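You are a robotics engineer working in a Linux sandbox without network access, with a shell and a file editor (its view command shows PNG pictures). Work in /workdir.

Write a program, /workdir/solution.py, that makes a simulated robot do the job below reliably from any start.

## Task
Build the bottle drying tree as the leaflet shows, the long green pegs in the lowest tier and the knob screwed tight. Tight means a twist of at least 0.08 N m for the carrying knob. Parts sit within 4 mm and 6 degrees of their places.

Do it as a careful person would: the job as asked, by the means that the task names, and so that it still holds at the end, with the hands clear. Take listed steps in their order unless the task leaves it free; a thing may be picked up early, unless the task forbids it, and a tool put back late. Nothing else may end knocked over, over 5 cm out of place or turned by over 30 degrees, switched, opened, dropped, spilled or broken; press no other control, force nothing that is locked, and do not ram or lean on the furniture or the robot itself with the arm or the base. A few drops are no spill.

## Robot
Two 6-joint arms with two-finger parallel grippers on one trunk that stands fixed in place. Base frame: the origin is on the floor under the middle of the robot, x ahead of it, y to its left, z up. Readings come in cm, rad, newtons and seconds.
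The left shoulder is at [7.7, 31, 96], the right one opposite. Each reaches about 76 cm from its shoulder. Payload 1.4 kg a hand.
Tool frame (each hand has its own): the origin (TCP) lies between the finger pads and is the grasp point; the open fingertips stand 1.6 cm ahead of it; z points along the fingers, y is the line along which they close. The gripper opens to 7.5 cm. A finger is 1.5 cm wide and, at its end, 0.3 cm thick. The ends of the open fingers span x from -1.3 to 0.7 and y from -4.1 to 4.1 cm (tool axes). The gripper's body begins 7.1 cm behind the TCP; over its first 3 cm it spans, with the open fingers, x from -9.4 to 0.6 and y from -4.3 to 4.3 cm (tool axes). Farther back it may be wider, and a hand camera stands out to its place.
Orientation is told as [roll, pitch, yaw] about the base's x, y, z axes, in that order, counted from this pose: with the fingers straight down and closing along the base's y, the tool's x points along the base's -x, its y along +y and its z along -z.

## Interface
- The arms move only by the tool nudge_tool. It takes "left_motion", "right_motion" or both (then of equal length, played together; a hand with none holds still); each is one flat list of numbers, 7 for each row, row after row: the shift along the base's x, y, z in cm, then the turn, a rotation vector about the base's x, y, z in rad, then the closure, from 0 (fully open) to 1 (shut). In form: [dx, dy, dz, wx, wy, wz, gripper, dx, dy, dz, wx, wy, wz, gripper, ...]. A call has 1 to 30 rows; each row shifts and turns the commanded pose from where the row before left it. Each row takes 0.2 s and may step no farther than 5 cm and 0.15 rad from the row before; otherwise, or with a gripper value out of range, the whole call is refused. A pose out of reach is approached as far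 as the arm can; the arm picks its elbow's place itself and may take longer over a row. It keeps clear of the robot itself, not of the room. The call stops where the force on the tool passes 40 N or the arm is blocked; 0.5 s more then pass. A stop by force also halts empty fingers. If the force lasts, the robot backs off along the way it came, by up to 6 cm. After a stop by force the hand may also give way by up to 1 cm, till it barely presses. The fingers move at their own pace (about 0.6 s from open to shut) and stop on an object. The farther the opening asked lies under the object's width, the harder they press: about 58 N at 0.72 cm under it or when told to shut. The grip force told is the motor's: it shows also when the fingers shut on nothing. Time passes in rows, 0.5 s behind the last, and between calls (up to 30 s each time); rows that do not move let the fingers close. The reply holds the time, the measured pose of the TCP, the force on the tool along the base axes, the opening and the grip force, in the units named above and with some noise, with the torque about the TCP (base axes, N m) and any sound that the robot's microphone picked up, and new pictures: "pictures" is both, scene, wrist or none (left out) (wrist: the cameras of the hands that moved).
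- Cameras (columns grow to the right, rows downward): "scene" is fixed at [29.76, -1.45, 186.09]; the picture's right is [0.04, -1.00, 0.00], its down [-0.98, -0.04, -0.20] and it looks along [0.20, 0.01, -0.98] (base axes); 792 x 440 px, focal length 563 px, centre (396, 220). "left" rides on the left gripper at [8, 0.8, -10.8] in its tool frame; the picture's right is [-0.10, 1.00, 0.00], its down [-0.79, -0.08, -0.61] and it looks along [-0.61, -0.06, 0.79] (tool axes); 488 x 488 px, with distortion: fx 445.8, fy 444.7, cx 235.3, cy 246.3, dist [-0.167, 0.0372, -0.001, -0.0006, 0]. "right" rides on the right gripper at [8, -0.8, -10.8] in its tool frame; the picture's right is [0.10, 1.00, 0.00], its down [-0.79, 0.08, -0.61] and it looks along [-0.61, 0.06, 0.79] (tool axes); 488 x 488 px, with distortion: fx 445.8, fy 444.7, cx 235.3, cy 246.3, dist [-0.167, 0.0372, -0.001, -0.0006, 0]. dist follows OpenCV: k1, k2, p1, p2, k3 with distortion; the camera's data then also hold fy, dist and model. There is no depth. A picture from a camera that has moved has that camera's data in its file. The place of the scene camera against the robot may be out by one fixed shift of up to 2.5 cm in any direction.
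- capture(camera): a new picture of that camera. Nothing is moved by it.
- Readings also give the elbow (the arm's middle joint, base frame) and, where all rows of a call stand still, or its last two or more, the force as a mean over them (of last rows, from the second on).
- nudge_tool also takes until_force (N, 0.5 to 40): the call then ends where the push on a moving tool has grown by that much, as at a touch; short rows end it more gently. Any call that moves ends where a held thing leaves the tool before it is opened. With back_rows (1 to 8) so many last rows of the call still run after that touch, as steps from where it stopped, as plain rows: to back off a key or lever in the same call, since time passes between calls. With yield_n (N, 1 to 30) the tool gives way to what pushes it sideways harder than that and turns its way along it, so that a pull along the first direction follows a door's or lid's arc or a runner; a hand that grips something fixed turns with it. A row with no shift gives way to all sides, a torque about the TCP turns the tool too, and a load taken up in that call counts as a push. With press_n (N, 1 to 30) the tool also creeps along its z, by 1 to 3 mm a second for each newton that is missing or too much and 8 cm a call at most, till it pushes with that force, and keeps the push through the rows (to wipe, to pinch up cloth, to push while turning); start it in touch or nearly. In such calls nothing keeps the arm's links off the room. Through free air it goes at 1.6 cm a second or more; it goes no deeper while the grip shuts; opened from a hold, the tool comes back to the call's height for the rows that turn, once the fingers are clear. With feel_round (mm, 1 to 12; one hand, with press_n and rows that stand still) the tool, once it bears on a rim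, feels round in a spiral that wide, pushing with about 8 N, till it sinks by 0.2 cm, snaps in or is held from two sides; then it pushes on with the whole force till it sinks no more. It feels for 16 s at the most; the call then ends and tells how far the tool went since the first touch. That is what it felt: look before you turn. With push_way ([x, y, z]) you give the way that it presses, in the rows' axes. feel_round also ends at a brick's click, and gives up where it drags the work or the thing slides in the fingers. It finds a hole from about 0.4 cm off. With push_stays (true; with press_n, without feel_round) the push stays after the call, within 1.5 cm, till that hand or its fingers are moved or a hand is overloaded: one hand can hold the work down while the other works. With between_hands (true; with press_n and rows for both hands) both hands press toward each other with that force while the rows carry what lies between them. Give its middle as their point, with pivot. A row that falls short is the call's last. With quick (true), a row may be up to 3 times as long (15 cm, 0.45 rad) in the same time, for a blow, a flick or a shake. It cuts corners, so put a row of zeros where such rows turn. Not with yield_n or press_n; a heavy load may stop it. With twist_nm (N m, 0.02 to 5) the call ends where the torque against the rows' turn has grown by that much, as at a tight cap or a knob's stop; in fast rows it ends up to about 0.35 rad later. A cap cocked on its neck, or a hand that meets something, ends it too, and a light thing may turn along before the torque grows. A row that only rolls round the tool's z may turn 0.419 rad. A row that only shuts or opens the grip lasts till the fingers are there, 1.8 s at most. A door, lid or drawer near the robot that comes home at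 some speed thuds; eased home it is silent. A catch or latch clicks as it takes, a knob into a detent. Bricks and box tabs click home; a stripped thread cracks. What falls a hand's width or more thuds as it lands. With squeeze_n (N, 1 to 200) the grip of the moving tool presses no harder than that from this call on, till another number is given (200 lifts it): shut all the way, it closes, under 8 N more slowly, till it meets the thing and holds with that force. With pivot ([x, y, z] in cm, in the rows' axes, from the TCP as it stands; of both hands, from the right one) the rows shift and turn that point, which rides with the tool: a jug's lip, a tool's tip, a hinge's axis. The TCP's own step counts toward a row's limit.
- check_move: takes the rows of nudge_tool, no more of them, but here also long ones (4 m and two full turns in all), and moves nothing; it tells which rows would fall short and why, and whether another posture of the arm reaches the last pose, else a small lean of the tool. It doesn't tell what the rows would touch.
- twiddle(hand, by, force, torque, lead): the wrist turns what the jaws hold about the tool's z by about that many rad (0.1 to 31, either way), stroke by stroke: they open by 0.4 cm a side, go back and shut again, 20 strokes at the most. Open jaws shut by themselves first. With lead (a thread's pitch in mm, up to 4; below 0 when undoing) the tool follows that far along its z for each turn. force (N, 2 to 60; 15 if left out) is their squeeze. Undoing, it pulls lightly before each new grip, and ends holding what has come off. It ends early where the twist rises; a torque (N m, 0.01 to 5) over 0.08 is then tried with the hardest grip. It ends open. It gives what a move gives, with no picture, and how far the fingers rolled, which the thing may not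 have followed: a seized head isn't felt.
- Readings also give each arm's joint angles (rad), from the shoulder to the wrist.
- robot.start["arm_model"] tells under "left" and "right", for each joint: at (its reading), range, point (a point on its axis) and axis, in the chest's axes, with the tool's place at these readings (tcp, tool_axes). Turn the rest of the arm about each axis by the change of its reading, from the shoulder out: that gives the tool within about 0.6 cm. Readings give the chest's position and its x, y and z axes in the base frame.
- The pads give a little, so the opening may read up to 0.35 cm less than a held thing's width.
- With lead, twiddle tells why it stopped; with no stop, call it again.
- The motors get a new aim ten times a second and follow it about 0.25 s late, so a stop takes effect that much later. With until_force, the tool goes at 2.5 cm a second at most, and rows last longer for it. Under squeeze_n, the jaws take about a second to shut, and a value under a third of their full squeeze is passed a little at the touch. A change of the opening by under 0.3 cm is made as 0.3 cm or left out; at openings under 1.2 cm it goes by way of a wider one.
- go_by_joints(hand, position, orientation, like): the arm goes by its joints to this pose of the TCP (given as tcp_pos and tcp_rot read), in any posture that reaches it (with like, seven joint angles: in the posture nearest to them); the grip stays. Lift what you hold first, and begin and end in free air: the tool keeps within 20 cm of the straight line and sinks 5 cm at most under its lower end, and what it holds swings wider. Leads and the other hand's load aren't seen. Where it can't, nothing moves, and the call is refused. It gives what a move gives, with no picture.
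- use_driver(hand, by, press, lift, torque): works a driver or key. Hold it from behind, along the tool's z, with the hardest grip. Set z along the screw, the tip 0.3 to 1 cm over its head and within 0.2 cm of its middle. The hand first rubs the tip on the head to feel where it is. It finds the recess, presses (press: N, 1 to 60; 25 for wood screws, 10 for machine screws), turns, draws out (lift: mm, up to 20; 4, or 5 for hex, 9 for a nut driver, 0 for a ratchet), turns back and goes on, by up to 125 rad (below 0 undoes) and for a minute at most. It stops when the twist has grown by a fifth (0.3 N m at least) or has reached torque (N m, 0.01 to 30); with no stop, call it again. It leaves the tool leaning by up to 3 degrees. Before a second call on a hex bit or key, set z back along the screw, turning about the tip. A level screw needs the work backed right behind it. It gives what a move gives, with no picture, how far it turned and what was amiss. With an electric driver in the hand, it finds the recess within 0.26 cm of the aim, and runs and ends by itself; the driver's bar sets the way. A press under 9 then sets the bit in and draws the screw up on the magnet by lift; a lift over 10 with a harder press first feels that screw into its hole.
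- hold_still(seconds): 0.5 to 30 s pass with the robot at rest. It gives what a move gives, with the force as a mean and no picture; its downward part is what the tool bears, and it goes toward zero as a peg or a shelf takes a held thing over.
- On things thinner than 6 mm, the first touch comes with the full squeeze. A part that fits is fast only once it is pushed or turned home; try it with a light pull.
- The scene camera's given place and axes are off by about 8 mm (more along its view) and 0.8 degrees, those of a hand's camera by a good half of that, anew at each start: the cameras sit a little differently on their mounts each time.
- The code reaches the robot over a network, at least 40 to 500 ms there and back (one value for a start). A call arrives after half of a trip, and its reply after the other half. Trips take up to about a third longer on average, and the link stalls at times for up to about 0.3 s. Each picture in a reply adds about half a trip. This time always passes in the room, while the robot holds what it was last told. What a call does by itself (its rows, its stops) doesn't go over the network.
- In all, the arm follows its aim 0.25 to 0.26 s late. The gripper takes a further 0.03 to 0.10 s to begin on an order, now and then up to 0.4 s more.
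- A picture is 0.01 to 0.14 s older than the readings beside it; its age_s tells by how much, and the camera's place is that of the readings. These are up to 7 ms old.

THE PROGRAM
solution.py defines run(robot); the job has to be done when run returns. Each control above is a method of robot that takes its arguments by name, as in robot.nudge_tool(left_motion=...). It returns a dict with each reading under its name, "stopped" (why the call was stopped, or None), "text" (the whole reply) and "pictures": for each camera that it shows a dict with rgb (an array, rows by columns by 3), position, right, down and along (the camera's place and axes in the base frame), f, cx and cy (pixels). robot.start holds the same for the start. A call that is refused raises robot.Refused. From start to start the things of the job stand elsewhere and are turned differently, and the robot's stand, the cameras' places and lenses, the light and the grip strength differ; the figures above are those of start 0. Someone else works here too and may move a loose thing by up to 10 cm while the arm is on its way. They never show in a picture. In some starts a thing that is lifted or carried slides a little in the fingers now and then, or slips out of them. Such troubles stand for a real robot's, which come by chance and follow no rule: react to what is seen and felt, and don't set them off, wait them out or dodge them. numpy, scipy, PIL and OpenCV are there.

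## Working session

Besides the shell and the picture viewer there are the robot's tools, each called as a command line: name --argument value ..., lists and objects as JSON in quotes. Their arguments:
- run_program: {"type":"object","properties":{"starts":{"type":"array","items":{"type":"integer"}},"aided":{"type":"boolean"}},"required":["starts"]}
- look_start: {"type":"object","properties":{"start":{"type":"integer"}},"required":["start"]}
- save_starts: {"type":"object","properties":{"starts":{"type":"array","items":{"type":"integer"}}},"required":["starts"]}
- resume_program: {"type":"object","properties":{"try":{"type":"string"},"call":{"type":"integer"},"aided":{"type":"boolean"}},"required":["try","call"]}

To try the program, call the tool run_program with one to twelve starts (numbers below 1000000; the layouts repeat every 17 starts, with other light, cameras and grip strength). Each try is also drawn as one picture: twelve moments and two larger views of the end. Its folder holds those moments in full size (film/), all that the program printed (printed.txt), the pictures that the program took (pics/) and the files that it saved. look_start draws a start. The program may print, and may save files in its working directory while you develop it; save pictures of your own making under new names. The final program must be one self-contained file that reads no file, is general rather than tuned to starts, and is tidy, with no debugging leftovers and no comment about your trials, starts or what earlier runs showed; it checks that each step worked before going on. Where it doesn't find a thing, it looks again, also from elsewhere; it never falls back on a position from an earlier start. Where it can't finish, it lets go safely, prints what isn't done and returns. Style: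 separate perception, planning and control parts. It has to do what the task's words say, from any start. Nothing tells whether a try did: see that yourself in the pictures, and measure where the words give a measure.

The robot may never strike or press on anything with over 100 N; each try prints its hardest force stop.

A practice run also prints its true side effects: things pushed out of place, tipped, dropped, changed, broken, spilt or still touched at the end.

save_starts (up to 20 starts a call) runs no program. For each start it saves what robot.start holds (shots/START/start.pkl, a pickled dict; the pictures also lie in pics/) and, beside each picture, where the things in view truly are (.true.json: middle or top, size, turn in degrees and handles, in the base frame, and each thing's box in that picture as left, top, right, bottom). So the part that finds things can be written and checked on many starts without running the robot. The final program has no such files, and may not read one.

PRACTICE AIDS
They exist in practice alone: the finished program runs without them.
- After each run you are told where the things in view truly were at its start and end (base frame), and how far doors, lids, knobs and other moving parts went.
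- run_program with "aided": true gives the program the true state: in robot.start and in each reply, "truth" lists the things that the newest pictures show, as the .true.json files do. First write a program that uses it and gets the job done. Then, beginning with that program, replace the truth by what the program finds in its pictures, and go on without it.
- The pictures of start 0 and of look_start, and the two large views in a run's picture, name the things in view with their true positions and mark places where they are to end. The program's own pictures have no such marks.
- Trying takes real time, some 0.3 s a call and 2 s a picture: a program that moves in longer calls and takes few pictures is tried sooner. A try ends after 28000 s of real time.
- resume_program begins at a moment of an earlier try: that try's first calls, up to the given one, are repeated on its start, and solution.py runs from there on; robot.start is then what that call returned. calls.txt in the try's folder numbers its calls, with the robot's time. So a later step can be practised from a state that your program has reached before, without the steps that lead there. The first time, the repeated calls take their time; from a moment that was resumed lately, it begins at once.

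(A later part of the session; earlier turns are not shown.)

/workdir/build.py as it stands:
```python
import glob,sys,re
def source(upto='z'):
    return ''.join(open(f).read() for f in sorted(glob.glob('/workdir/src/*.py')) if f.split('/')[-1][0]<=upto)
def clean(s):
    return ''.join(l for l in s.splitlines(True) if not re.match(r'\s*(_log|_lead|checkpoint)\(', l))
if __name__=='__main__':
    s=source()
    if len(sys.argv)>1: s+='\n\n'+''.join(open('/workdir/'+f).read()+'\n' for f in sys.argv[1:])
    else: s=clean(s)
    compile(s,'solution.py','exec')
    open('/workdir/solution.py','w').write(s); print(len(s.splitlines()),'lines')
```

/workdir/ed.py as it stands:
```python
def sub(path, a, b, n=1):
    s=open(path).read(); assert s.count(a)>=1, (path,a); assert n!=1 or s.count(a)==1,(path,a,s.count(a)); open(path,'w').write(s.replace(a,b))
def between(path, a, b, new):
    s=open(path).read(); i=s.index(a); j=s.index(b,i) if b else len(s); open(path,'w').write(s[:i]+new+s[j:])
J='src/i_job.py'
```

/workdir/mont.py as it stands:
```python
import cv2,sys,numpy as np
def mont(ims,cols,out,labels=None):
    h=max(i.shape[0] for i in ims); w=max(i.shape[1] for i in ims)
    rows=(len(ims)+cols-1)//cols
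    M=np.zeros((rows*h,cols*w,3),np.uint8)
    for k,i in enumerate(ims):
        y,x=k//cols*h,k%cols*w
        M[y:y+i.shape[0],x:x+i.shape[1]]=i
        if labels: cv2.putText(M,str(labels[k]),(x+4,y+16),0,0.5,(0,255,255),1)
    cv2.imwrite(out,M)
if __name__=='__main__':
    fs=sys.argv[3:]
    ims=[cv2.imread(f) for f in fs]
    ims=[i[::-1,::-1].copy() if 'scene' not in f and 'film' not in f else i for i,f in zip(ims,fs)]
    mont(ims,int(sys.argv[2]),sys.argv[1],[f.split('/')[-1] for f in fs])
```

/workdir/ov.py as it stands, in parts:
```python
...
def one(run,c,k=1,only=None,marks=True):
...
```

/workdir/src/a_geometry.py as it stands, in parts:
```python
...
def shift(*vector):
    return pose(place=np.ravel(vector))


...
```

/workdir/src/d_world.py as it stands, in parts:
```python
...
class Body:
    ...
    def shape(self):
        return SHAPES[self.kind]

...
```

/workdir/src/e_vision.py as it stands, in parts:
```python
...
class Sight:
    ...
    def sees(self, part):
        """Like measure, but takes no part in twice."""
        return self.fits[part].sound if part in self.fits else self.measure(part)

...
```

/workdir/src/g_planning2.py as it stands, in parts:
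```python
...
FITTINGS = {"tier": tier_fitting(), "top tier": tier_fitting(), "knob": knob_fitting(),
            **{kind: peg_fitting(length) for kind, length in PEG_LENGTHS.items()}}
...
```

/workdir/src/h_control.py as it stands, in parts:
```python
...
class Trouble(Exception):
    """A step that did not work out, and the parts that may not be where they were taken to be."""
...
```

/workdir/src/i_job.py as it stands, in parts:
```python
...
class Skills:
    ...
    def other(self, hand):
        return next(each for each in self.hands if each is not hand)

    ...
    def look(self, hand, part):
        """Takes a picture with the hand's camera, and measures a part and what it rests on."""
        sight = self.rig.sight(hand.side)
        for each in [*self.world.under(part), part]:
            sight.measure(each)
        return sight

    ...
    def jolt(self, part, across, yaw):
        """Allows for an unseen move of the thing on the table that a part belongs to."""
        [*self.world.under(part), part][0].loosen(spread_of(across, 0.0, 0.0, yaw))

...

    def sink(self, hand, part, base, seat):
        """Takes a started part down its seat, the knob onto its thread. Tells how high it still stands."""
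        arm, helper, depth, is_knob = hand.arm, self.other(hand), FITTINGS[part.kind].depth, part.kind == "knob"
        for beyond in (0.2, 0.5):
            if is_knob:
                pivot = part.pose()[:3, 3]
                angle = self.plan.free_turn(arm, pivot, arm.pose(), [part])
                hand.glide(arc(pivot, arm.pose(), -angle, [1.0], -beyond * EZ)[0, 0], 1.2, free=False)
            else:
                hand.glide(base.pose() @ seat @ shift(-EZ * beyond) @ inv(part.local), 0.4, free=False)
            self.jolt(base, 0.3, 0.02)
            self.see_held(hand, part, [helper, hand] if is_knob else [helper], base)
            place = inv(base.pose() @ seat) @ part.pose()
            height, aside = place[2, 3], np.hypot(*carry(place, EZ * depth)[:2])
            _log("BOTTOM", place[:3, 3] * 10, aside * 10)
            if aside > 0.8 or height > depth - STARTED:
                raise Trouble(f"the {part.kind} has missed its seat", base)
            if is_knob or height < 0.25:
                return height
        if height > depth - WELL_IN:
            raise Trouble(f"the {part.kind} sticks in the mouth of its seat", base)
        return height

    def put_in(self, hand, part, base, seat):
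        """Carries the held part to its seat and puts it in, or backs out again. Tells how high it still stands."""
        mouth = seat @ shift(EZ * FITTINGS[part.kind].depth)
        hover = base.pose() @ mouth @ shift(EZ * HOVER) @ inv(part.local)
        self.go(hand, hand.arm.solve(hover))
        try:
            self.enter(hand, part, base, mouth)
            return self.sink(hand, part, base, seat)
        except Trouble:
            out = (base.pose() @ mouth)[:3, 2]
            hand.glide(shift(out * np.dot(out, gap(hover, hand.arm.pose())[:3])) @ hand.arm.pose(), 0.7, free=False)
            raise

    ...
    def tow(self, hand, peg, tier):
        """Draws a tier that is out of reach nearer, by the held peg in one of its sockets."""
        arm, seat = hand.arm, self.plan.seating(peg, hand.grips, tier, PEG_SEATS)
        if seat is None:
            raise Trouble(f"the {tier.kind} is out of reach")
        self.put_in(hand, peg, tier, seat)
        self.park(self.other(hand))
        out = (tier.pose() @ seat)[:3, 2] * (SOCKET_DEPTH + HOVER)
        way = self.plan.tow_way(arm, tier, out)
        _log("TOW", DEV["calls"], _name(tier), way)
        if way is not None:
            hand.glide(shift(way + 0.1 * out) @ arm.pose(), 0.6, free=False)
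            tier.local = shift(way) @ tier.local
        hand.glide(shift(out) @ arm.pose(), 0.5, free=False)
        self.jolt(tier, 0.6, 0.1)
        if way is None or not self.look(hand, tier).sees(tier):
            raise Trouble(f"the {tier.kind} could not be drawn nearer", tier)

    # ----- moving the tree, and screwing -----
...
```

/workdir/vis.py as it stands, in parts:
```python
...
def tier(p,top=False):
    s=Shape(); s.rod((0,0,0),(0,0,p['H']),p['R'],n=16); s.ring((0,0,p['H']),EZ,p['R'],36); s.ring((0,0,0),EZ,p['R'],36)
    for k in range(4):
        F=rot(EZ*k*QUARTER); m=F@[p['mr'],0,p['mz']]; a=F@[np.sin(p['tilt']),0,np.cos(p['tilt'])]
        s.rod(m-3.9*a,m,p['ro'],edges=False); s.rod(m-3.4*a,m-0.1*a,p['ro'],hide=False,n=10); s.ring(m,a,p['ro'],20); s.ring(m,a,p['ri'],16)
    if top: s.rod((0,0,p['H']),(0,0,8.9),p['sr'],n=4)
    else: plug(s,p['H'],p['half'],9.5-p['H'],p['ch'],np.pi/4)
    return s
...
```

```bash
cd /workdir && for s in 306 313 312 308; do echo "=== $s"; grep -v "^   c\|^   view\|^TEXT" runs/035_start$s/log.txt | cut -c1-170 | grep -v "^left\|^right\|^   lash\|^rack\|^knob\|^dish\|^table" ; done
```

```text
=== 306
ADOPT 3 bare_dish0 1.59 [57.2 -5.6 76. ] [0. 0. 1.] False
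ADOPT 3 rack1 1.73 [50.   18.4  77.18] [-0. -0.  1.] False
ADOPT 3 rack8 1.59 [ 50.   -31.2   77.21] [-0. -0.  1.] False
ADOPT 3 bare_tier15 1.6 [ 81.2  -34.4   76.85] [-0. -0.  1.] False
ADOPT 3 bare_tier16 1.59 [57.2  37.6  76.83] [-0. -0.  1.] False
ADOPT 3 bare_tier17 1.57 [70.   19.2  76.81] [-0. -0.  1.] False
ADOPT 3 knob18 1.59 [ 66.8  -34.4   75.53] [-0. -0.  1.] False
INSPECTED 7 bare_dish0 needed 0 misses 0 [56.41 -6.54 75.86] [-0. -0.  1.]
INSPECTED 40 knob18 needed 0 misses 0 [ 67.15 -35.92  75.42] [0. 0. 1.]
INSPECTED 44 bare_tier15 needed 0 misses 0 [ 81.34 -35.79  76.67] [-0.  0.  1.]
INSPECTED 48 rack8 needed 0 misses 0 [ 50.28 -32.21  77.06] [-0.  0.  1.]
INSPECTED 53 rack1 needed 0 misses 0 [49.97 17.78 77.07] [-0. -0.  1.]
INSPECTED 57 bare_tier17 needed 0 misses 0 [69.83 18.2  76.7 ] [-0. -0.  1.]
INSPECTED 61 bare_tier16 needed 0 misses 0 [57.06 37.01 76.71] [-0. -0.  1.]
FAR 63 ('top_tier15', array([ 81.25, -35.68,  77.09])) ('green12', 'right', np.float64(0.46833710722797983), 40)
REACH green12 [ 0.97  0.26 -1.41]
seen [-1.65  1.   31.16]
rehearsed [0.68 1.06 1.76]
rehearsed [-0.03  0.82  0.06]
ENTER green12 0 [ 0.43  0.94 -5.77]
BOTTOM [-0.6  -0.26 -0.18] 0.6630012711080411
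TOW 82 top_tier15 [ 3.99 -0.3  -0.  ]
== CHECKPOINT 85 step t=254.9 cpu=21
seen [-0.64 -0.23 31.39]
rehearsed [-3.46 -3.25 -3.7 ]
rehearsed [ 0.83 -0.32 -1.99]
ENTER green12 0 [ 0.9   1.93 -1.53]
seen [ 0.94 -3.62 15.36]
rehearsed [ 1.02 -0.84 -1.53]
rehearsed [ 0.41  0.31 -0.94]
ENTER green12 1 [-0.29  2.9  -1.92]
seen [-0.26 -0.98 17.01]
rehearsed [-0.08  1.54 -0.81]
rehearsed [-1.22  0.2  -0.32]
ENTER green12 2 [ 0.6  -0.46 -6.03]
BOTTOM [0.01 1.2  0.1 ] 1.1299488373111524
SEATED green12 True rack [ 0.12  0.46 -0.22 -0.24  0.27  0.  ]
== CHECKPOINT 123 step t=343.1 cpu=23
FAR 124 ('top_tier15', array([ 84.77, -35.76,  77.1 ])) ('green12', 'right', np.float64(0.7833784262273598), 50)
REACH green12 [ 1.13 -0.12 -0.14]
seen [-2.87 -1.89 27.08]
rehearsed [-2.7   0.61 -1.2 ]
rehearsed [ 0.39 -0.03 -0.43]
ENTER green12 0 [ 4.35  2.13 -4.92]
seen [ 2.86  0.9  18.45]
rehearsed [1.79 1.84 1.85]
rehearsed [-0.42 -1.21 -1.41]
ENTER green12 1 [ 0.85  0.38 -6.27]
BOTTOM [ 0.22 -0.76 -0.48] 0.6300652492276795
TOW 153 top_tier15 [-9.12  4.09  0.  ]
TROUBLE 156 the top tier could not be drawn nearer
== CHECKPOINT 156 trouble t=425.4 cpu=27
INSPECTED 159 top_tier15 needed 1 misses 0 [ 76.73 -32.04  77.1 ] [-0.  0.  1.]
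seen [ 0.12  1.62 29.32]
rehearsed [ 0.81  0.97 -0.  ]
rehearsed [1.63 0.98 0.81]
ENTER green12 0 [-0.6   0.54 -4.3 ]
BOTTOM [-0.28  1.19  0.1 ] 1.0712499023656887
SEATED green12 True rack [ 0.1   0.42 -0.48 -0.1  -0.19 -0.  ]
== CHECKPOINT 179 step t=486.4 cpu=29
FAR 180 ('top_tier15', array([ 76.75, -32.04,  77.1 ])) ('white9', 'right', np.float64(0.2311389281396803), 30)
REACH white9 [-4.52  0.04 -1.18]
seen [ 6.37  0.27 33.51]
rehearsed [4.22 0.03 1.76]
rehearsed [-1.88  0.35 -1.22]
ENTER white9 0 [ 0.68  0.7  -5.4 ]
BOTTOM [-0.44  0.48 -0.35] 0.597803422184843
TOW 201 top_tier15 [-5.23  4.65  0.  ]
== CHECKPOINT 204 step t=551.4 cpu=33
seen [ 0.56 -1.13 32.98]
rehearsed [1.14 0.02 0.81]
rehearsed [ 1.27 -0.06 -1.54]
ENTER white9 0 [-0.03  0.62 -5.04]
BOTTOM [0.86 0.4  0.14] 1.136508324296631
SEATED white9 True rack [ 0.35  0.17  0.78 -0.45  0.13 -0.  ]
== CHECKPOINT 226 step t=610.7 cpu=34
top_tier15 [ 71.36 -27.65  73.88] 52.1
tier16 [56.99 37.04 73.89] -6.3
tier17 [69.76 18.24 73.88] 36.4
=== 313
ADOPT 3 bare_dish0 1.67 [54.  -4.8 76. ] [0. 0. 1.] False
ADOPT 3 rack1 1.78 [42.   24.   77.07] [ 0. -0.  1.] False
ADOPT 3 rack8 1.66 [ 42.8  -29.6   77.07] [-0. -0.  1.] False
ADOPT 3 bare_tier15 1.65 [56.4  24.   76.71] [ 0. -0.  1.] False
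ADOPT 3 bare_tier16 1.62 [ 80.4 -37.6  76.7] [ 0. -0.  1.] False
ADOPT 3 bare_tier17 1.62 [66.8  38.4  76.69] [ 0. -0.  1.] False
ADOPT 3 knob18 1.57 [ 62.   -32.    75.42] [ 0. -0.  1.] False
INSPECTED 7 bare_dish0 needed 0 misses 0 [54.8  -4.32 75.87] [-0. -0.  1.]
INSPECTED 42 bare_tier16 needed 0 misses 0 [ 81.08 -36.96  76.66] [-0.  0.  1.]
INSPECTED 46 knob18 needed 0 misses 0 [ 62.48 -30.81  75.39] [0. 0. 1.]
INSPECTED 50 rack8 needed 0 misses 0 [ 43.99 -28.9   77.03] [-0.  0.  1.]
INSPECTED 55 rack1 needed 0 misses 0 [43.06 24.45 77.02] [ 0. -0.  1.]
INSPECTED 59 bare_tier15 needed 0 misses 0 [57.28 24.68 76.68] [-0.  0.  1.]
INSPECTED 63 bare_tier17 needed 0 misses 0 [67.42 39.25 76.66] [-0. -0.  1.]
FAR 65 ('top_tier16', array([ 81.04, -36.86,  77.06])) ('green11', 'right', np.float64(0.1306961870881519), 20)
REACH green11 [ 0.35  0.22 -1.23]
seen [-1.3   1.04 29.97]
rehearsed [ 0.6   2.04 -0.3 ]
rehearsed [-0.1   0.83 -0.26]
ENTER green11 0 [ 1.12 -0.72 -5.97]
BOTTOM [ 0.98 -1.05  0.37] 0.7048435133947228
TOW 86 top_tier16 [ 1.99 -0.18 -0.  ]
== CHECKPOINT 89 step t=285.5 cpu=22
seen [-2.87  4.85 28.58]
rehearsed [ 0.54  1.26 -1.06]
rehearsed [-0.74  1.73 -2.2 ]
ENTER green11 0 [-0.56  0.31 -6.83]
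BOTTOM [0.07 0.05 0.08] 0.15989405769009088
SEATED green11 True rack [-0.05 -0.44  0.92  0.37 -0.71  0.  ]
== CHECKPOINT 111 step t=343.3 cpu=23
FAR 112 ('top_tier16', array([ 82.48, -36.73,  77.05])) ('white14', 'right', np.float64(0.14110815974888558), 30)
REACH white14 [ 2.85 -0.44 -0.32]
seen [ 3.75  1.48 29.42]
rehearsed [1.73 1.31 0.62]
rehearsed [ 0.15 -1.27 -0.47]
ENTER white14 0 [ 0.26 -1.2  -5.48]
BOTTOM [0.96 0.65 1.12] 1.197513541963012
TOW 133 top_tier16 [-9.96  0.88  0.  ]
== CHECKPOINT 136 step t=415.6 cpu=27
seen [-1.66  3.38 27.61]
rehearsed [-0.48  0.02 -1.34]
rehearsed [ 0.04 -0.35 -0.1 ]
ENTER white14 0 [-0.41 -0.17 -5.14]
BOTTOM [-0.96 -0.59  0.01] 0.9488667315226517
SEATED white14 True rack [-0.13 -0.09 -0.53  0.52 -0.38  0.  ]
== CHECKPOINT 158 step t=476.9 cpu=29
FAR 159 ('top_tier16', array([ 73.05, -36.02,  77.06])) ('white13', 'right', np.float64(0.08341570921840462), 5)
REACH white13 [ 0.27 -1.05 -2.57]
seen [-0.94  2.68 30.  ]
rehearsed [3.03 1.28 0.43]
rehearsed [-1.01 -0.09  1.51]
ENTER white13 0 [ 1.25 -0.14 -5.91]
BOTTOM [ 0.22  0.17 -0.03] 0.20116594864211929
TOW 180 top_tier16 [-3.98  0.36  0.  ]
== CHECKPOINT 183 step t=549.6 cpu=33
seen [-0.21  1.44 29.9 ]
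rehearsed [-0.58  0.94 -1.53]
rehearsed [-0.41  0.68 -1.99]
ENTER white13 0 [ 0.6   0.35 -5.39]
BOTTOM [-0.38  0.43 -0.57] 0.3610057242623596
SEATED white13 True rack [ 0.01  0.29  0.77 -0.37 -0.54  0.  ]
== CHECKPOINT 205 step t=610.3 cpu=34
tier15 [57.31 24.69 73.84] 2.7
top_tier16 [ 69.59 -35.51  73.84] 71.9
tier17 [67.46 39.24 73.84] 10.6
=== 312
ADOPT 3 bare_dish0 1.53 [52.4 -0.8 76. ] [0. 0. 1.] False
ADOPT 3 rack1 1.77 [ 48.4  -25.6   77.17] [0. 0. 1.] False
ADOPT 3 rack8 1.72 [49.2  28.   77.18] [0. 0. 1.] False
ADOPT 3 bare_tier15 1.65 [73.2  36.8  76.85] [0. 0. 1.] False
ADOPT 3 bare_tier16 1.63 [ 74.   -25.6   76.83] [0. 0. 1.] False
ADOPT 3 bare_tier17 1.51 [75.6   7.2  76.83] [0. 0. 1.] False
ADOPT 3 knob18 1.54 [ 68.4  -40.8   75.55] [0. 0. 1.] False
INSPECTED 7 bare_dish0 needed 0 misses 0 [52.27 -1.16 75.83] [-0. -0.  1.]
INSPECTED 43 knob18 needed 0 misses 0 [ 67.66 -42.49  75.41] [-0.  0.  1.]
INSPECTED 47 bare_tier16 needed 0 misses 0 [ 73.34 -26.92  76.67] [-0.  0.  1.]
INSPECTED 51 rack1 needed 0 misses 0 [ 47.97 -26.54  77.06] [0. 0. 1.]
INSPECTED 56 bare_tier17 needed 0 misses 0 [74.88  6.01 76.67] [-0. -0.  1.]
INSPECTED 60 rack8 needed 0 misses 0 [48.62 27.07 77.08] [-0. -0.  1.]
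INSPECTED 64 bare_tier15 needed 0 misses 0 [72.61 35.45 76.71] [-0. -0.  1.]
FAR 66 ('tier15', array([72.62, 35.45, 76.71])) ('white13', 'left', np.float64(0.08287886900086633), 20)
REACH white13 [-1.72  0.74 -0.99]
seen [-1.52  0.22 27.85]
rehearsed [-0.43  0.7  -0.87]
rehearsed [-1.6  -0.51  0.11]
ENTER white13 0 [ 0.54 -1.05 -5.71]
BOTTOM [ 0.03 -1.11  0.31] 1.7136730266109936
TOW 87 tier15 [ 5.98  0.49 -0.  ]
== CHECKPOINT 90 step t=256.8 cpu=21
seen [-0.11  1.36 30.04]
rehearsed [ 0.55 -0.46  0.31]
rehearsed [ 0.62 -0.21 -0.14]
ENTER white13 0 [-0.3  -0.52 -7.23]
BOTTOM [ 0.91 -0.71 -0.18] 1.2051608363078714
SEATED white13 True rack [ 0.11 -0.01  0.78  0.04 -0.15  0.  ]
== CHECKPOINT 112 step t=306.9 cpu=23
FAR 113 ('tier15', array([78.08, 35.97, 76.72])) ('white13', 'left', np.float64(0.11833604798250845), 30)
REACH white13 [ 0.85 -2.05  0.62]
seen [ 0.88  1.85 28.5 ]
rehearsed [ 2.47 -0.71  0.88]
rehearsed [-2.75 -0.29 -0.47]
ENTER white13 0 [ 1.84 -0.56 -3.56]
BOTTOM [-0.54 -1.92  0.7 ] 1.7125575054090758
TOW 134 tier15 [-9.97 -0.82  0.  ]
== CHECKPOINT 137 step t=369.8 cpu=27
seen [-0.24  0.58 31.06]
rehearsed [0.04 0.11 0.95]
rehearsed [-0.43  0.5  -0.61]
ENTER white13 0 [-0.23 -0.87 -5.79]
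BOTTOM [ 0.14  0.81 -0.06] 0.6923005845108268
SEATED white13 True rack [ 0.    0.26  0.95 -0.35 -0.1  -0.  ]
== CHECKPOINT 159 step t=420.5 cpu=28
FAR 160 ('tier17', array([74.86,  5.99, 76.73])) ('green12', 'left', np.float64(0.029615358512521006), 20)
REACH green12 [-1.4   0.29  0.25]
seen [-1.37 -3.53 26.35]
rehearsed [ 1.86 -0.79  0.33]
rehearsed [ 0.61 -0.54  1.28]
ENTER green12 0 [ 0.26 -0.57 -5.71]
BOTTOM [-1.35  1.06 -1.29] 1.6802586516476128
TOW 179 tier17 [-7.74  6.33  0.  ]
== CHECKPOINT 182 step t=478.2 cpu=33
seen [ 1.82 -0.58 28.68]
rehearsed [0.93 0.12 2.03]
rehearsed [-0.5  -1.75 -2.25]
ENTER green12 0 [ 0.03  0.94 -4.74]
BOTTOM [ 0.59  0.56 -0.67] 0.7173785630331259
SEATED green12 True rack [ 0.3  -0.02  0.21 -0.13 -0.03  0.  ]
== CHECKPOINT 204 step t=530.8 cpu=34
tier15 [69.44 35.03 73.91] 64.4
top_tier16 [ 73.27 -26.97  73.9 ] 75.8
tier17 [67.57 11.45 73.91] 69.0
=== 308
ADOPT 3 bare_dish0 1.64 [60.4 -4.8 76. ] [0. 0. 1.] False
ADOPT 3 rack1 1.74 [ 49.2  -37.6   77.12] [-0. -0.  1.] False
ADOPT 3 rack8 1.65 [47.6  20.   77.14] [-0. -0.  1.] False
ADOPT 3 bare_tier15 1.61 [ 63.6  -32.    76.78] [-0. -0.  1.] False
ADOPT 3 bare_tier16 1.56 [65.2  18.4  76.76] [-0. -0.  1.] False
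ADOPT 3 bare_tier17 1.53 [75.6  36.   76.75] [-0. -0.  1.] False
ADOPT 3 knob18 1.57 [ 66.   -41.6   75.48] [-0. -0.  1.] False
INSPECTED 7 bare_dish0 needed 0 misses 0 [59.47 -4.25 76.08] [-0. -0.  1.]
INSPECTED 41 knob18 needed 0 misses 0 [ 66.2  -40.59  75.36] [-0.  0.  1.]
INSPECTED 45 rack1 needed 0 misses 0 [ 49.42 -36.31  77.01] [-0.  0.  1.]
INSPECTED 49 bare_tier15 needed 0 misses 0 [ 63.73 -31.1   76.63] [-0. -0.  1.]
INSPECTED 54 bare_tier16 needed 0 misses 0 [65.52 19.24 76.61] [-0. -0.  1.]
INSPECTED 58 rack8 needed 0 misses 0 [48.11 21.67 77.02] [ 0. -0.  1.]
INSPECTED 62 bare_tier17 needed 0 misses 0 [76.4  36.81 76.65] [-0. -0.  1.]
FAR 64 ('tier17', array([76.4 , 36.79, 76.64])) ('white13', 'left', np.float64(0.22976896150007492), 20)
REACH white13 [-0.48 -0.73  0.59]
seen [-1.01 -3.15 25.32]
rehearsed [-1.31 -1.66  0.4 ]
rehearsed [2.06 0.68 1.85]
ENTER white13 0 [ 0.08  0.29 -4.44]
BOTTOM [4.94 0.64 3.79] 1.0117025640899597
BOTTOM [-10.25  -4.44   3.97] 8.439882843048995
TROUBLE 87 the white has missed its seat
== CHECKPOINT 87 trouble t=260.8 cpu=22
INSPECTED 92 tier17 needed 1 misses 0 [77.27 37.33 76.67] [-0. -0.  1.]
seen [ 3.8   0.62 27.58]
rehearsed [0.5  1.8  0.48]
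rehearsed [-0.49 -0.78  0.94]
ENTER white13 0 [-0.1  -0.38 -5.33]
BOTTOM [0.45 0.33 0.99] 0.6212658901349922
SEATED white13 True rack [ 0.01 -0.08  0.79  0.06 -0.45  0.  ]
== CHECKPOINT 112 step t=326.3 cpu=23
FAR 113 ('tier17', array([77.24, 37.31, 76.68])) ('white9', 'left', np.float64(0.25065979546636624), 30)
REACH white9 [2.2  1.61 0.67]
seen [-0.7   0.55 24.36]
rehearsed [ 1.83 -0.04  1.18]
rehearsed [-0.08 -0.18  0.39]
ENTER white9 0 [ 0.06  2.12 -4.93]
BOTTOM [-0.25  0.52 -0.11] 0.4585488498420375
TOW 134 tier17 [-9.69  2.45  0.  ]
== CHECKPOINT 137 step t=397.9 cpu=28
seen [-0.42 -4.88 27.92]
rehearsed [0.52 0.04 2.09]
rehearsed [ 0.28  0.74 -1.25]
ENTER white9 0 [ 0.27  0.79 -5.3 ]
BOTTOM [-0.63  0.64 -0.43] 0.8757169641369461
SEATED white9 True rack [ 0.04  0.24 -0.52 -0.31  0.29  0.  ]
== CHECKPOINT 159 step t=456.0 cpu=29
top_tier15 [ 63.6  -31.22  73.86] 6.9
tier16 [65.53 19.13 73.86] 72.2
tier17 [68.25 39.24 73.86] 19.6
```

```bash
cd /workdir && cat ov.py; grep "^   c1\(5[0-9]\) " runs/035_start306/log.txt | cut -c1-150; grep "^   c\(7[0-9]\|8[0-9]\) " runs/035_start308/log.txt | cut -c1-150; ls runs/035_start308/ov | sed -n 1,200p | tr '\n' ' '
```

```text
import sys,pickle,cv2,numpy as np
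from mont import mont
def one(run,c,k=1,only=None,marks=True):
    im=cv2.imread(f'{run}/ov/{c:03d}.jpg'); M=pickle.load(open(f'{run}/ov/{c:03d}.pkl','rb')); hand=im.shape[0]==im.shape[1]
    im=(255*(im/255.)**0.75).astype(np.uint8); im=cv2.resize(im,None,fx=k,fy=k,interpolation=cv2.INTER_CUBIC); U=[]
    for n,ok,uv in M:
        if only and any(o in n for o in only): U.append(uv)
        for p in uv if marks else (): cv2.circle(im,tuple((((p+0.5)*k-0.5)*16).astype(int)),10 if k<2 else 14,(0,255,0) if ok else (255,128,0),-1,cv2.LINE_AA,4)
    if U:
        U=np.vstack(U); a=np.maximum((U.min(0)-15)*k,0).astype(int); b=((U.max(0)+15)*k).astype(int); im=im[a[1]:b[1],a[0]:b[0]]
    return im[::-1,::-1].copy() if hand else im
if __name__=='__main__':
    import glob
    run=glob.glob('runs/'+sys.argv[1]+'*')[0]; k=float(sys.argv[2]); only=[a for a in sys.argv[3:] if not a.isdigit() and a!='-']; cs=[int(a) for a in sys.argv[3:] if a.isdigit()]
    ims=[one(run,c,k,only,'-' not in sys.argv) for c in cs]; mont(ims,max(1,min(len(ims),1650//max(i.shape[1] for i in ims))),'v/a.png',cs)
   c151 top_tier15   ok  sh0.90 q0.60 t0.70 s0.3 mm[ 0.1 -1.   0.5] deg[-0.3 -0.1  0.1]
   c151 green12      ok  sh0.39 q0.91 t1.00 s0.1 mm[-0.1  0.8  0.9] deg[-0.6  0.2 -0.4]
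   c159 dish0        ok  sh1.00 q0.79 t1.00 s0.7 mm[ 0.2 -0.1  0. ] deg[0.1 0.1 0.4]
   c159 rack1        ok  sh0.92 q0.94 t0.98 s0.4 mm[ 0.   0.1 -0.5] deg[-0.  -0.1  0. ]
   c159 rack8        ok  sh0.97 q0.81 t1.00 s0.3 mm[0.2 0.3 0.1] deg[ 0.  -0.1 -0.4]
   c159 top_tier15   ok  sh1.00 q0.76 t1.00 s3.4 mm[ 8.1 -6.2  1.6] deg[ 0.  -1.  -4.5]
   c159 tier16       ok  sh1.00 q0.75 t1.00 s0.3 mm[ 0.1 -0.2  0.4] deg[0.  0.1 0. ]
   c159 tier17       ok  sh1.00 q0.78 t1.00 s0.2 mm[-0.1 -0.1  0.1] deg[-0.  0.  0.]
   c159 knob18       ok  sh1.00 q0.79 t1.00 s0.1 mm[ 0.  -0.1  0. ] deg[ 0.  0. -0.]
   c75 tier17       ok  sh0.99 q0.85 t0.99 s1.3 mm[1.  0.7 1.8] deg[-0.1  0.1  0.1]
   c76 tier17       ok  sh0.88 q0.81 t1.00 s1.5 mm[ 1.2  0.6 -0.8] deg[-0.1 -0.   0.2]
   c76 white13      ok  sh0.26 q0.76 t0.76 s0.1 mm[0.  0.3 0. ] deg[-0.1  0.2  0.8]
   c76 white13      ok  sh0.57 q0.76 t0.53 s0.5 mm[-0.5  0.3  0.3] deg[-0.7  0.1 -0. ]
   c79 tier17       ok  sh0.94 q0.86 t0.99 s0.4 mm[-0.  -0.2  0.5] deg[0. 0. 0.]
   c79 white13      ok  sh0.21 q0.69 t0.73 s0.3 mm[ 0.1 -0.4 -0.2] deg[ 0.  -0.  -0.1]
   c83 tier17       ok  sh0.91 q0.82 t0.93 s2.9 mm[-0.1 -0.7  1.3] deg[-1.1  1.4  0.1]
   c84 tier17       ok  sh0.91 q0.81 t0.95 s0.7 mm[ 0.  -0.2  0.7] deg[-0.2  0.3  0.1]
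   c84 white13      ok  sh0.40 q0.82 t0.62 s2.1 mm[13.4  1.8  0.9] deg[-0.7  1.8  5.6]
   c86 tier17       ok  sh0.86 q0.47 t1.00 s21.7 mm[-8.3 -4.9  5.9] deg[ 0.6 -1.   0. ]
   c86 white13      ok  sh0.41 q0.48 t0.95 s11.8 mm[16.5 -2.   1.3] deg[-0.6  2.6  7.7]
003.jpg 003.pkl 005.jpg 005.pkl 007.jpg 007.pkl 010.jpg 010.pkl 012.jpg 012.pkl 014.jpg 014.pkl 017.jpg 017.pkl 019.jpg 019.pkl 021.jpg 021.pkl 024.jpg 024.pkl 026.jpg 026.pkl 029.jpg 029.pkl 032.jpg 032.pkl 035.jpg 035.pkl 037.jpg 037.pkl 039.jpg 039.pkl 041.jpg 041.pkl 043.jpg 043.pkl 045.jpg 045.pkl 047.jpg 047.pkl 049.jpg 049.pkl 052.jpg 052.pkl 054.jpg 054.pkl 056.jpg 056.pkl 058.jpg 058.pkl 060.jpg 060.pkl 062.jpg 062.pkl 064.jpg 064.pkl 067.jpg 067.pkl 075.jpg 075.pkl 076.jpg 076.pkl 079.jpg 079.pkl 083.jpg 083.pkl 084.jpg 084.pkl 086.jpg 086.pkl 092.jpg 092.pkl 096.jpg 096.pkl 097.jpg 097.pkl 100.jpg 100.pkl 104.jpg 104.pkl 108.jpg 108.pkl 109.jpg 109.pkl 113.jpg 113.pkl 116.jpg 116.pkl 124.jpg 124.pkl 125.jpg 125.pkl 128.jpg 128.pkl 132.jpg 132.pkl 137.jpg 137.pkl 139.jpg 139.pkl 143.jpg 143.pkl 144.jpg 144.pkl 147.jpg 147.pkl 151.jpg 151.pkl 155.jpg 155.pkl 156.jpg 156.pkl 
```

```bash
cd /workdir && python3 - <<'E'
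import cv2,glob,numpy as np
from mont import mont
import ov
ims=[ov.one('runs/035_start308',c,2,['tier17','white13'],False) for c in (79,83,84,86)]
ims=[cv2.resize(i,None,fx=380/i.shape[0],fy=380/i.shape[0]) for i in ims]
f=[f for f in sorted(glob.glob('runs/035_start306/pics/*.png')) if 150<=int(f.split('/')[-1][:3])<=160]; print(f)
ims+=[cv2.resize(cv2.imread(x)[::-1,::-1],(380,380)) for x in f if 'scene' not in x]
mont(ims,4,'v/a.png',[79,83,84,86]+[x.split('/')[-1] for x in f if 'scene' not in x])
E
sed -n 150,160p runs/035_start306/calls.txt | cut -c1-200
```

```text
['runs/035_start306/pics/150_right.png', 'runs/035_start306/pics/154_scene.png', 'runs/035_start306/pics/157_right.png']
150 406.4 s nudge_tool
151 406.7 s capture
152 413.7 s nudge_tool
153 416.4 s nudge_tool
154 421.5 s nudge_tool
155 425.4 s nudge_tool
156 425.6 s capture
157 427.1 s nudge_tool
158 433.5 s nudge_tool
159 433.7 s capture
160 439.4 s nudge_tool
```

View /workdir/v/a.png

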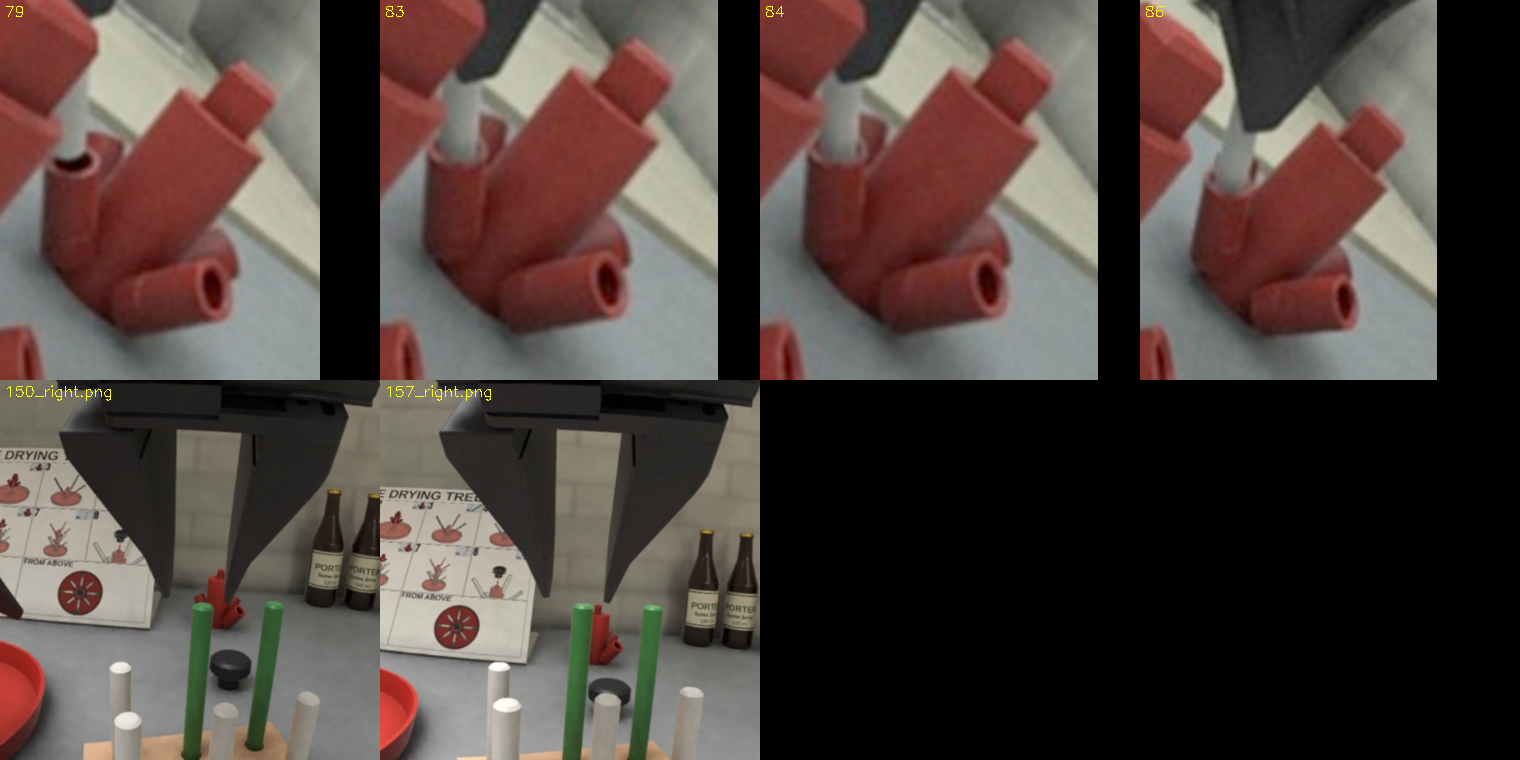

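```bash
cd /workdir && python3 - <<'E'
from ed import *
sub(J,'''    def sink(self, hand, part, base, seat):
        """Takes a started part down its seat, the knob onto its thread. Tells how high it still stands."""
        arm, helper, depth, is_knob = hand.arm, self.other(hand), FITTINGS[part.kind].depth, part.kind == "knob"
        for beyond in (0.2, 0.5):''','''    def sink(self, hand, part, base, seat, pushes):
        """Takes a started part down its seat, the knob onto its thread, aiming so far beyond the seat in each push.
        Tells how high it still stands."""
        arm, helper, depth, is_knob = hand.arm, self.other(hand), FITTINGS[part.kind].depth, part.kind == "knob"
        for beyond in pushes:''')
sub(J,'''    def put_in(self, hand, part, base, seat):''','''    def put_in(self, hand, part, base, seat, pushes=(0.2, 0.5)):''')
sub(J,'''            return self.sink(hand, part, base, seat)''','''            return self.sink(hand, part, base, seat, pushes)''')
sub(J,'''        self.put_in(hand, peg, tier, seat)
''','''        self.put_in(hand, peg, tier, seat, pushes=(-0.3,))
''')
sub(J,'''shift(way + 0.1 * out)''','''shift(way)''')
sub(J,'''        self.jolt(tier, 0.6, 0.1)
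        if way is None or not self.look(hand, tier).sees(tier):
            raise Trouble(f"the {tier.kind} could not be drawn nearer", tier)
''','''        self.jolt(tier, 0.8, 0.15)
        if way is None:
            raise Trouble(f"there is no free way to draw the {tier.kind} nearer")
''')
E
grep -n "def check" -A28 src/f_stock.py; python3 build.py hooks.py x9.py
```

```text
54:    def check(self, sight):
55-        """Measures what stands on the table in the scene camera's picture; gives up what has gone from its place."""
56-        for part in sorted(self.world.on(self.world.table), key=lambda part: -part.shape.girth):
57-            if part.kind not in PEG_LENGTHS and sight.sees(part):
58-                self.overseen.add(part)
59-            elif part in self.overseen and sight.misses(part):
60-                self.overseen.remove(part)
61-                part.lose()
62-
63-    # ----- finding -----
64-
65-    def gather(self, sight):
66-        """Searches a picture for the parts whose places are not known. What it finds is still to be confirmed."""
67-        absent = set()
68-        for part in self.world.lost():
69-            if part.kind == "dish" and not self.world.tiers():
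70-                part.kind = "bare dish"
71-                del self.evidence[part]
72-            if part.kind not in absent and not self._find(sight, part):
73-                absent.add(part.kind)
74-
75-    def _find(self, sight, part):
76-        last, hint, best = part.local, part.middle(), (SURE, None)
77-        for put, sighted, least_share, rarity in list(self._guesses(sight, part)):
78-            put()
79-            doubt = 0.5 + 0.7 * np.sqrt(self.world.cov[part.slot, part.slot][2, 2])
80-            fit = self._can_lie(part, part.pose(), doubt) and sight.fit(part, sighted)
81-            if (fit and fit.sound and fit.share > least_share
82-                    and self._can_lie(part, sight.camera.pose() @ fit.frame, 1.6)):
2682 lines
```

run_program --starts '[323,330,309,322,316]'

```text
start 323: the program ran to its end; ended at 665 s after 249 calls; force stops 0; side effects: none; picture: runs/036_start323/film.png
truly, at the start (base frame, cm): drip dish middle [56.1, -7.5, 76.7], turned 72.0 degrees; tree tier middle [69.5, 17.6, 78.7], turned -54.0 degrees; long bottle peg middle [53.5, -36.5, 81.3], turned -75.0 degrees; long bottle peg middle [52.4, -32.1, 81.3], turned -75.0 degrees; long bottle peg middle [51.6, 22.1, 81.3], turned -84.0 degrees; long bottle peg middle [52.1, 17.5, 81.3], turned -84.0 degrees; tree tier middle [56.8, 36.3, 78.7], turned 174.0 degrees; short bottle peg middle [48.9, -37.7, 79.5], turned -75.0 degrees; short bottle peg middle [47.7, -33.3, 79.5], turned -75.0 degrees; short bottle peg middle [46.6, -28.8, 79.5], turned -75.0 degrees; short bottle peg middle [51.2, -27.6, 79.5], turned -75.0 degrees; top tier middle [80.9, -36.1, 78.4], turned 134.0 degrees; short bottle peg middle [47.8, 12.4,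 79.5], turned -84.0 degrees; short bottle peg middle [47.3, 17.0, 79.5], turned -84.0 degrees; short bottle peg middle [46.8, 21.5, 79.5], turned -84.0 degrees; short bottle peg middle [52.6, 12.9, 79.5], turned -84.0 degrees
truly, at the end (base frame, cm): drip dish middle [54.0, -5.4, 76.7], turned 70.0 degrees; tree tier middle [69.5, 17.6, 78.7], turned -54.0 degrees; long bottle peg middle [51.8, -12.0, 84.1], turned -28.0 degrees; long bottle peg middle [52.4, -32.2, 81.3], turned -92.0 degrees; long bottle peg middle [51.6, 22.1, 81.3], turned -84.0 degrees; long bottle peg middle [47.4, -3.1, 84.1], turned -85.0 degrees; tree tier middle [54.1, -5.3, 82.2], turned 161.0 degrees; short bottle peg middle [48.8, -37.8, 79.5], turned -76.0 degrees; short bottle peg middle [47.7, -33.3, 79.5], turned -76.0 degrees; short bottle peg middle [46.6, -28.8, 79.5], turned -76.0 degrees; short bottle peg middle [51.2, -27.7, 79.5], turned -76.0 degrees; top tier middle [74.2, -35.5, 78.4], turned 138.0 degrees; short bottle peg middle [47.8, 12.4, 79.5], turned -84.0 degrees; short bottle peg middle [47.3, 17.0, 79.5], turned -84.0 degrees; short bottle peg middle [46.8, 21.6, 79.5], turned -84.0 degrees; short bottle peg middle [52.6, 12.9, 79.5], turned -84.0 degrees

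start 330: the program ran to its end; ended at 545 s after 204 calls; force stops 0; side effects: none; picture: runs/036_start330/film.png
truly, at the start (base frame, cm): drip dish middle [55.9, -3.8, 76.7], turned -83.0 degrees; tree tier middle [58.2, 24.9, 78.7], turned 93.0 degrees; long bottle peg middle [46.3, -33.7, 81.3], turned -105.0 degrees; long bottle peg middle [47.5, -29.3, 81.3], turned -105.0 degrees; long bottle peg middle [47.4, 28.5, 81.3], turned -104.0 degrees; long bottle peg middle [46.3, 24.0, 81.3], turned -104.0 degrees; tree tier middle [68.2, 39.4, 78.7], turned 101.0 degrees; short bottle peg middle [41.7, -32.5, 79.5], turned -105.0 degrees; short bottle peg middle [42.8, -28.1, 79.5], turned -105.0 degrees; short bottle peg middle [44.0, -23.6, 79.5], turned -105.0 degrees; short bottle peg middle [48.7, -24.8, 79.5], turned -105.0 degrees; top tier middle [82.1, -36.4, 78.4], turned 63.0 degrees; short bottle peg middle [40.6, 20.7, 79.5], turned -104.0 degrees; short bottle peg middle [41.7, 25.2, 79.5], turned -104.0 degrees; short bottle peg middle [42.8, 29.6, 79.5], turned -104.0 degrees; short bottle peg middle [45.2, 19.6, 79.5], turned -104.0 degrees
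truly, at the end (base frame, cm): drip dish middle [55.9, -3.8, 76.7], turned -83.0 degrees; tree tier middle [58.2, 24.9, 78.7], turned 93.0 degrees; long bottle peg middle [46.2, -33.7, 81.3], turned -93.0 degrees; long bottle peg middle [47.4, -29.3, 81.3], turned -104.0 degrees; long bottle peg middle [47.4, 28.5, 81.3], turned -104.0 degrees; long bottle peg middle [46.3, 24.0, 81.3], turned -104.0 degrees; tree tier middle [68.2, 39.4, 78.7], turned 101.0 degrees; short bottle peg middle [41.6, -32.5, 79.5], turned -104.0 degrees; short bottle peg middle [42.7, -28.1, 79.5], turned -104.0 degrees; short bottle peg middle [44.0, -23.6, 79.5], turned -163.0 degrees; short bottle peg middle [48.4, -24.9, 79.6], turned -104.0 degrees; top tier middle [71.4, -34.7, 78.4], turned 65.0 degrees; short bottle peg middle [40.6, 20.7, 79.5], turned -104.0 degrees; short bottle peg middle [41.7, 25.2, 79.5], turned -104.0 degrees; short bottle peg middle [42.8, 29.6, 79.5], turned -104.0 degrees; short bottle peg middle [45.2, 19.6, 79.5], turned -104.0 degrees

start 309: the program ran to its end; ended at 941 s after 384 calls; force stops 0; side effects: none; picture: runs/036_start309/film.png
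truly, at the start (base frame, cm): drip dish middle [65.1, 6.8, 76.7], turned 99.0 degrees; tree tier middle [67.2, 30.6, 78.7], turned -94.0 degrees; long bottle peg middle [49.2, -28.2, 81.3], turned -120.0 degrees; long bottle peg middle [51.4, -24.2, 81.3], turned -120.0 degrees; long bottle peg middle [48.4, 35.4, 81.3], turned -81.0 degrees; long bottle peg middle [49.1, 30.9, 81.3], turned -81.0 degrees; tree tier middle [59.4, 49.8, 78.7], turned -119.0 degrees; short bottle peg middle [45.0, -25.8, 79.5], turned -120.0 degrees; short bottle peg middle [47.3, -21.8, 79.5], turned -120.0 degrees; short bottle peg middle [49.5, -17.8, 79.5], turned -120.0 degrees; short bottle peg middle [53.7, -20.2, 79.5], turned -120.0 degrees; top tier middle [76.3, -16.6, 78.4], turned 105.0 degrees; short bottle peg middle [45.1, 25.6, 79.5], turned -81.0 degrees; short bottle peg middle [44.3, 30.1, 79.5], turned -81.0 degrees; short bottle peg middle [43.6, 34.7, 79.5], turned -81.0 degrees; short bottle peg middle [49.8, 26.3, 79.5], turned -81.0 degrees
truly, at the end (base frame, cm): drip dish middle [65.1, 6.8, 76.7], turned 99.0 degrees; tree tier middle [67.2, 30.6, 78.7], turned -94.0 degrees; long bottle peg middle [49.2, -28.5, 81.3], turned -119.0 degrees; long bottle peg middle [51.6, -24.5, 81.3], turned -121.0 degrees; long bottle peg middle [48.4, 35.4, 81.3], turned -81.0 degrees; long bottle peg middle [49.1, 30.9, 81.3], turned -81.0 degrees; tree tier middle [59.4, 49.8, 78.7], turned -119.0 degrees; short bottle peg middle [45.1, -26.2, 79.5], turned -119.0 degrees; short bottle peg middle [47.3, -22.1, 79.5], turned -119.0 degrees; short bottle peg middle [49.6, -18.3, 79.5], turned -134.0 degrees; short bottle peg middle [53.7, -20.5, 79.5], turned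 -120.0 degrees; top tier middle [64.6, -15.7, 78.4], turned 107.0 degrees; short bottle peg middle [45.1, 25.6, 79.5], turned -81.0 degrees; short bottle peg middle [44.3, 30.1, 79.5], turned -81.0 degrees; short bottle peg middle [43.6, 34.7, 79.5], turned -81.0 degrees; short bottle peg middle [49.8, 26.3, 79.5], turned -81.0 degrees
Setback: there is no free way to draw the top tier nearer
Setback: there is no free way to draw the top tier nearer
Setback: there is no free way to draw the top tier nearer
Setback: there is no free way to draw the top tier nearer

start 322: the program ran to its end; ended at 704 s after 239 calls; force stops 0; side effects: none; picture: runs/036_start322/film.png
truly, at the start (base frame, cm): drip dish middle [53.1, 8.2, 76.7], turned 22.0 degrees; tree tier middle [76.9, 27.7, 78.7], turned -99.0 degrees; long bottle peg middle [51.8, -29.0, 81.3], turned -98.0 degrees; long bottle peg middle [52.4, -24.5, 81.3], turned -98.0 degrees; long bottle peg middle [44.5, 40.2, 81.3], turned -89.0 degrees; long bottle peg middle [44.6, 35.6, 81.3], turned -89.0 degrees; tree tier middle [58.1, 43.8, 78.7], turned 71.0 degrees; short bottle peg middle [47.0, -28.4, 79.5], turned -98.0 degrees; short bottle peg middle [47.7, -23.8, 79.5], turned -98.0 degrees; short bottle peg middle [48.3, -19.3, 79.5], turned -98.0 degrees; short bottle peg middle [53.1, -19.9, 79.5], turned -98.0 degrees; top tier middle [62.9, -25.4, 78.4], turned -7.0 degrees; short bottle peg middle [39.9, 30.9, 79.5], turned -89.0 degrees; short bottle peg middle [39.8, 35.5, 79.5], turned -89.0 degrees; short bottle peg middle [39.7, 40.1, 79.5], turned -89.0 degrees; short bottle peg middle [44.7, 31.0, 79.5], turned -89.0 degrees
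truly, at the end (base frame, cm): drip dish middle [53.1, 8.2, 76.7], turned 22.0 degrees; tree tier middle [69.9, 28.0, 78.7], turned -100.0 degrees; long bottle peg middle [51.8, -29.0, 81.3], turned -98.0 degrees; long bottle peg middle [52.4, -24.5, 81.3], turned -98.0 degrees; long bottle peg middle [44.3, 40.1, 81.3], turned 179.0 degrees; long bottle peg middle [44.6, 35.6, 81.3], turned -89.0 degrees; tree tier middle [58.1, 43.8, 78.7], turned 71.0 degrees; short bottle peg middle [47.0, -28.4, 79.5], turned -98.0 degrees; short bottle peg middle [47.7, -23.8, 79.5], turned -98.0 degrees; short bottle peg middle [48.3, -19.3, 79.5], turned -98.0 degrees; short bottle peg middle [53.1, -19.9, 79.5], turned -98.0 degrees; top tier middle [62.9, -25.4, 78.4], turned -7.0 degrees; short bottle peg middle [39.9, 30.9, 79.5], turned -89.0 degrees; short bottle peg middle [39.8, 35.5, 79.5], turned -89.0 degrees; short bottle peg middle [39.6, 40.1, 79.5], turned -89.0 degrees; short bottle peg middle [44.7, 31.0, 79.5], turned -88.0 degrees
Setback: the green sticks in the mouth of its seat

start 316: the program ran to its end; ended at 551 s after 207 calls; force stops 0; side effects: none; picture: runs/036_start316/film.png
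truly, at the start (base frame, cm): drip dish middle [51.8, -8.6, 76.7], turned -90.0 degrees; tree tier middle [70.5, 11.9, 78.7], turned -5.0 degrees; long bottle peg middle [47.2, -37.7, 81.3], turned -128.0 degrees; long bottle peg middle [50.0, -34.1, 81.3], turned -128.0 degrees; long bottle peg middle [53.8, 26.5, 81.3], turned -65.0 degrees; long bottle peg middle [55.7, 22.3, 81.3], turned -65.0 degrees; tree tier middle [73.3, 29.5, 78.7], turned -104.0 degrees; short bottle peg middle [43.4, -34.7, 79.5], turned -128.0 degrees; short bottle peg middle [46.3, -31.1, 79.5], turned -128.0 degrees; short bottle peg middle [49.1, -27.5, 79.5], turned -128.0 degrees; short bottle peg middle [52.9, -30.4, 79.5], turned -128.0 degrees; top tier middle [68.2, -31.6, 78.4], turned 160.0 degrees; short bottle peg middle [53.2, 16.1, 79.5], turned -65.0 degrees; short bottle peg middle [51.3, 20.3, 79.5], turned -65.0 degrees; short bottle peg middle [49.4, 24.5, 79.5], turned -65.0 degrees; short bottle peg middle [57.6, 18.1, 79.5], turned -65.0 degrees
truly, at the end (base frame, cm): drip dish middle [51.8, -8.6, 76.7], turned -90.0 degrees; tree tier middle [64.6, 13.5, 78.7], turned -8.0 degrees; long bottle peg middle [47.2, -37.7, 81.3], turned -128.0 degrees; long bottle peg middle [50.0, -34.1, 81.3], turned -128.0 degrees; long bottle peg middle [53.8, 26.5, 81.3], turned -66.0 degrees; long bottle peg middle [55.7, 22.3, 81.3], turned -67.0 degrees; tree tier middle [63.9, 29.7, 78.7], turned -102.0 degrees; short bottle peg middle [43.4, -34.7, 79.5], turned -128.0 degrees; short bottle peg middle [46.3, -31.1, 79.5], turned -128.0 degrees; short bottle peg middle [49.1, -27.5, 79.5], turned -128.0 degrees; short bottle peg middle [52.9, -30.4, 79.5], turned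 -128.0 degrees; top tier middle [68.2, -31.6, 78.4], turned 160.0 degrees; short bottle peg middle [53.2, 16.0, 79.6], turned -62.0 degrees; short bottle peg middle [51.3, 20.3, 79.5], turned -66.0 degrees; short bottle peg middle [49.4, 24.5, 79.5], turned -66.0 degrees; short bottle peg middle [57.6, 18.1, 79.5], turned -66.0 degrees
```

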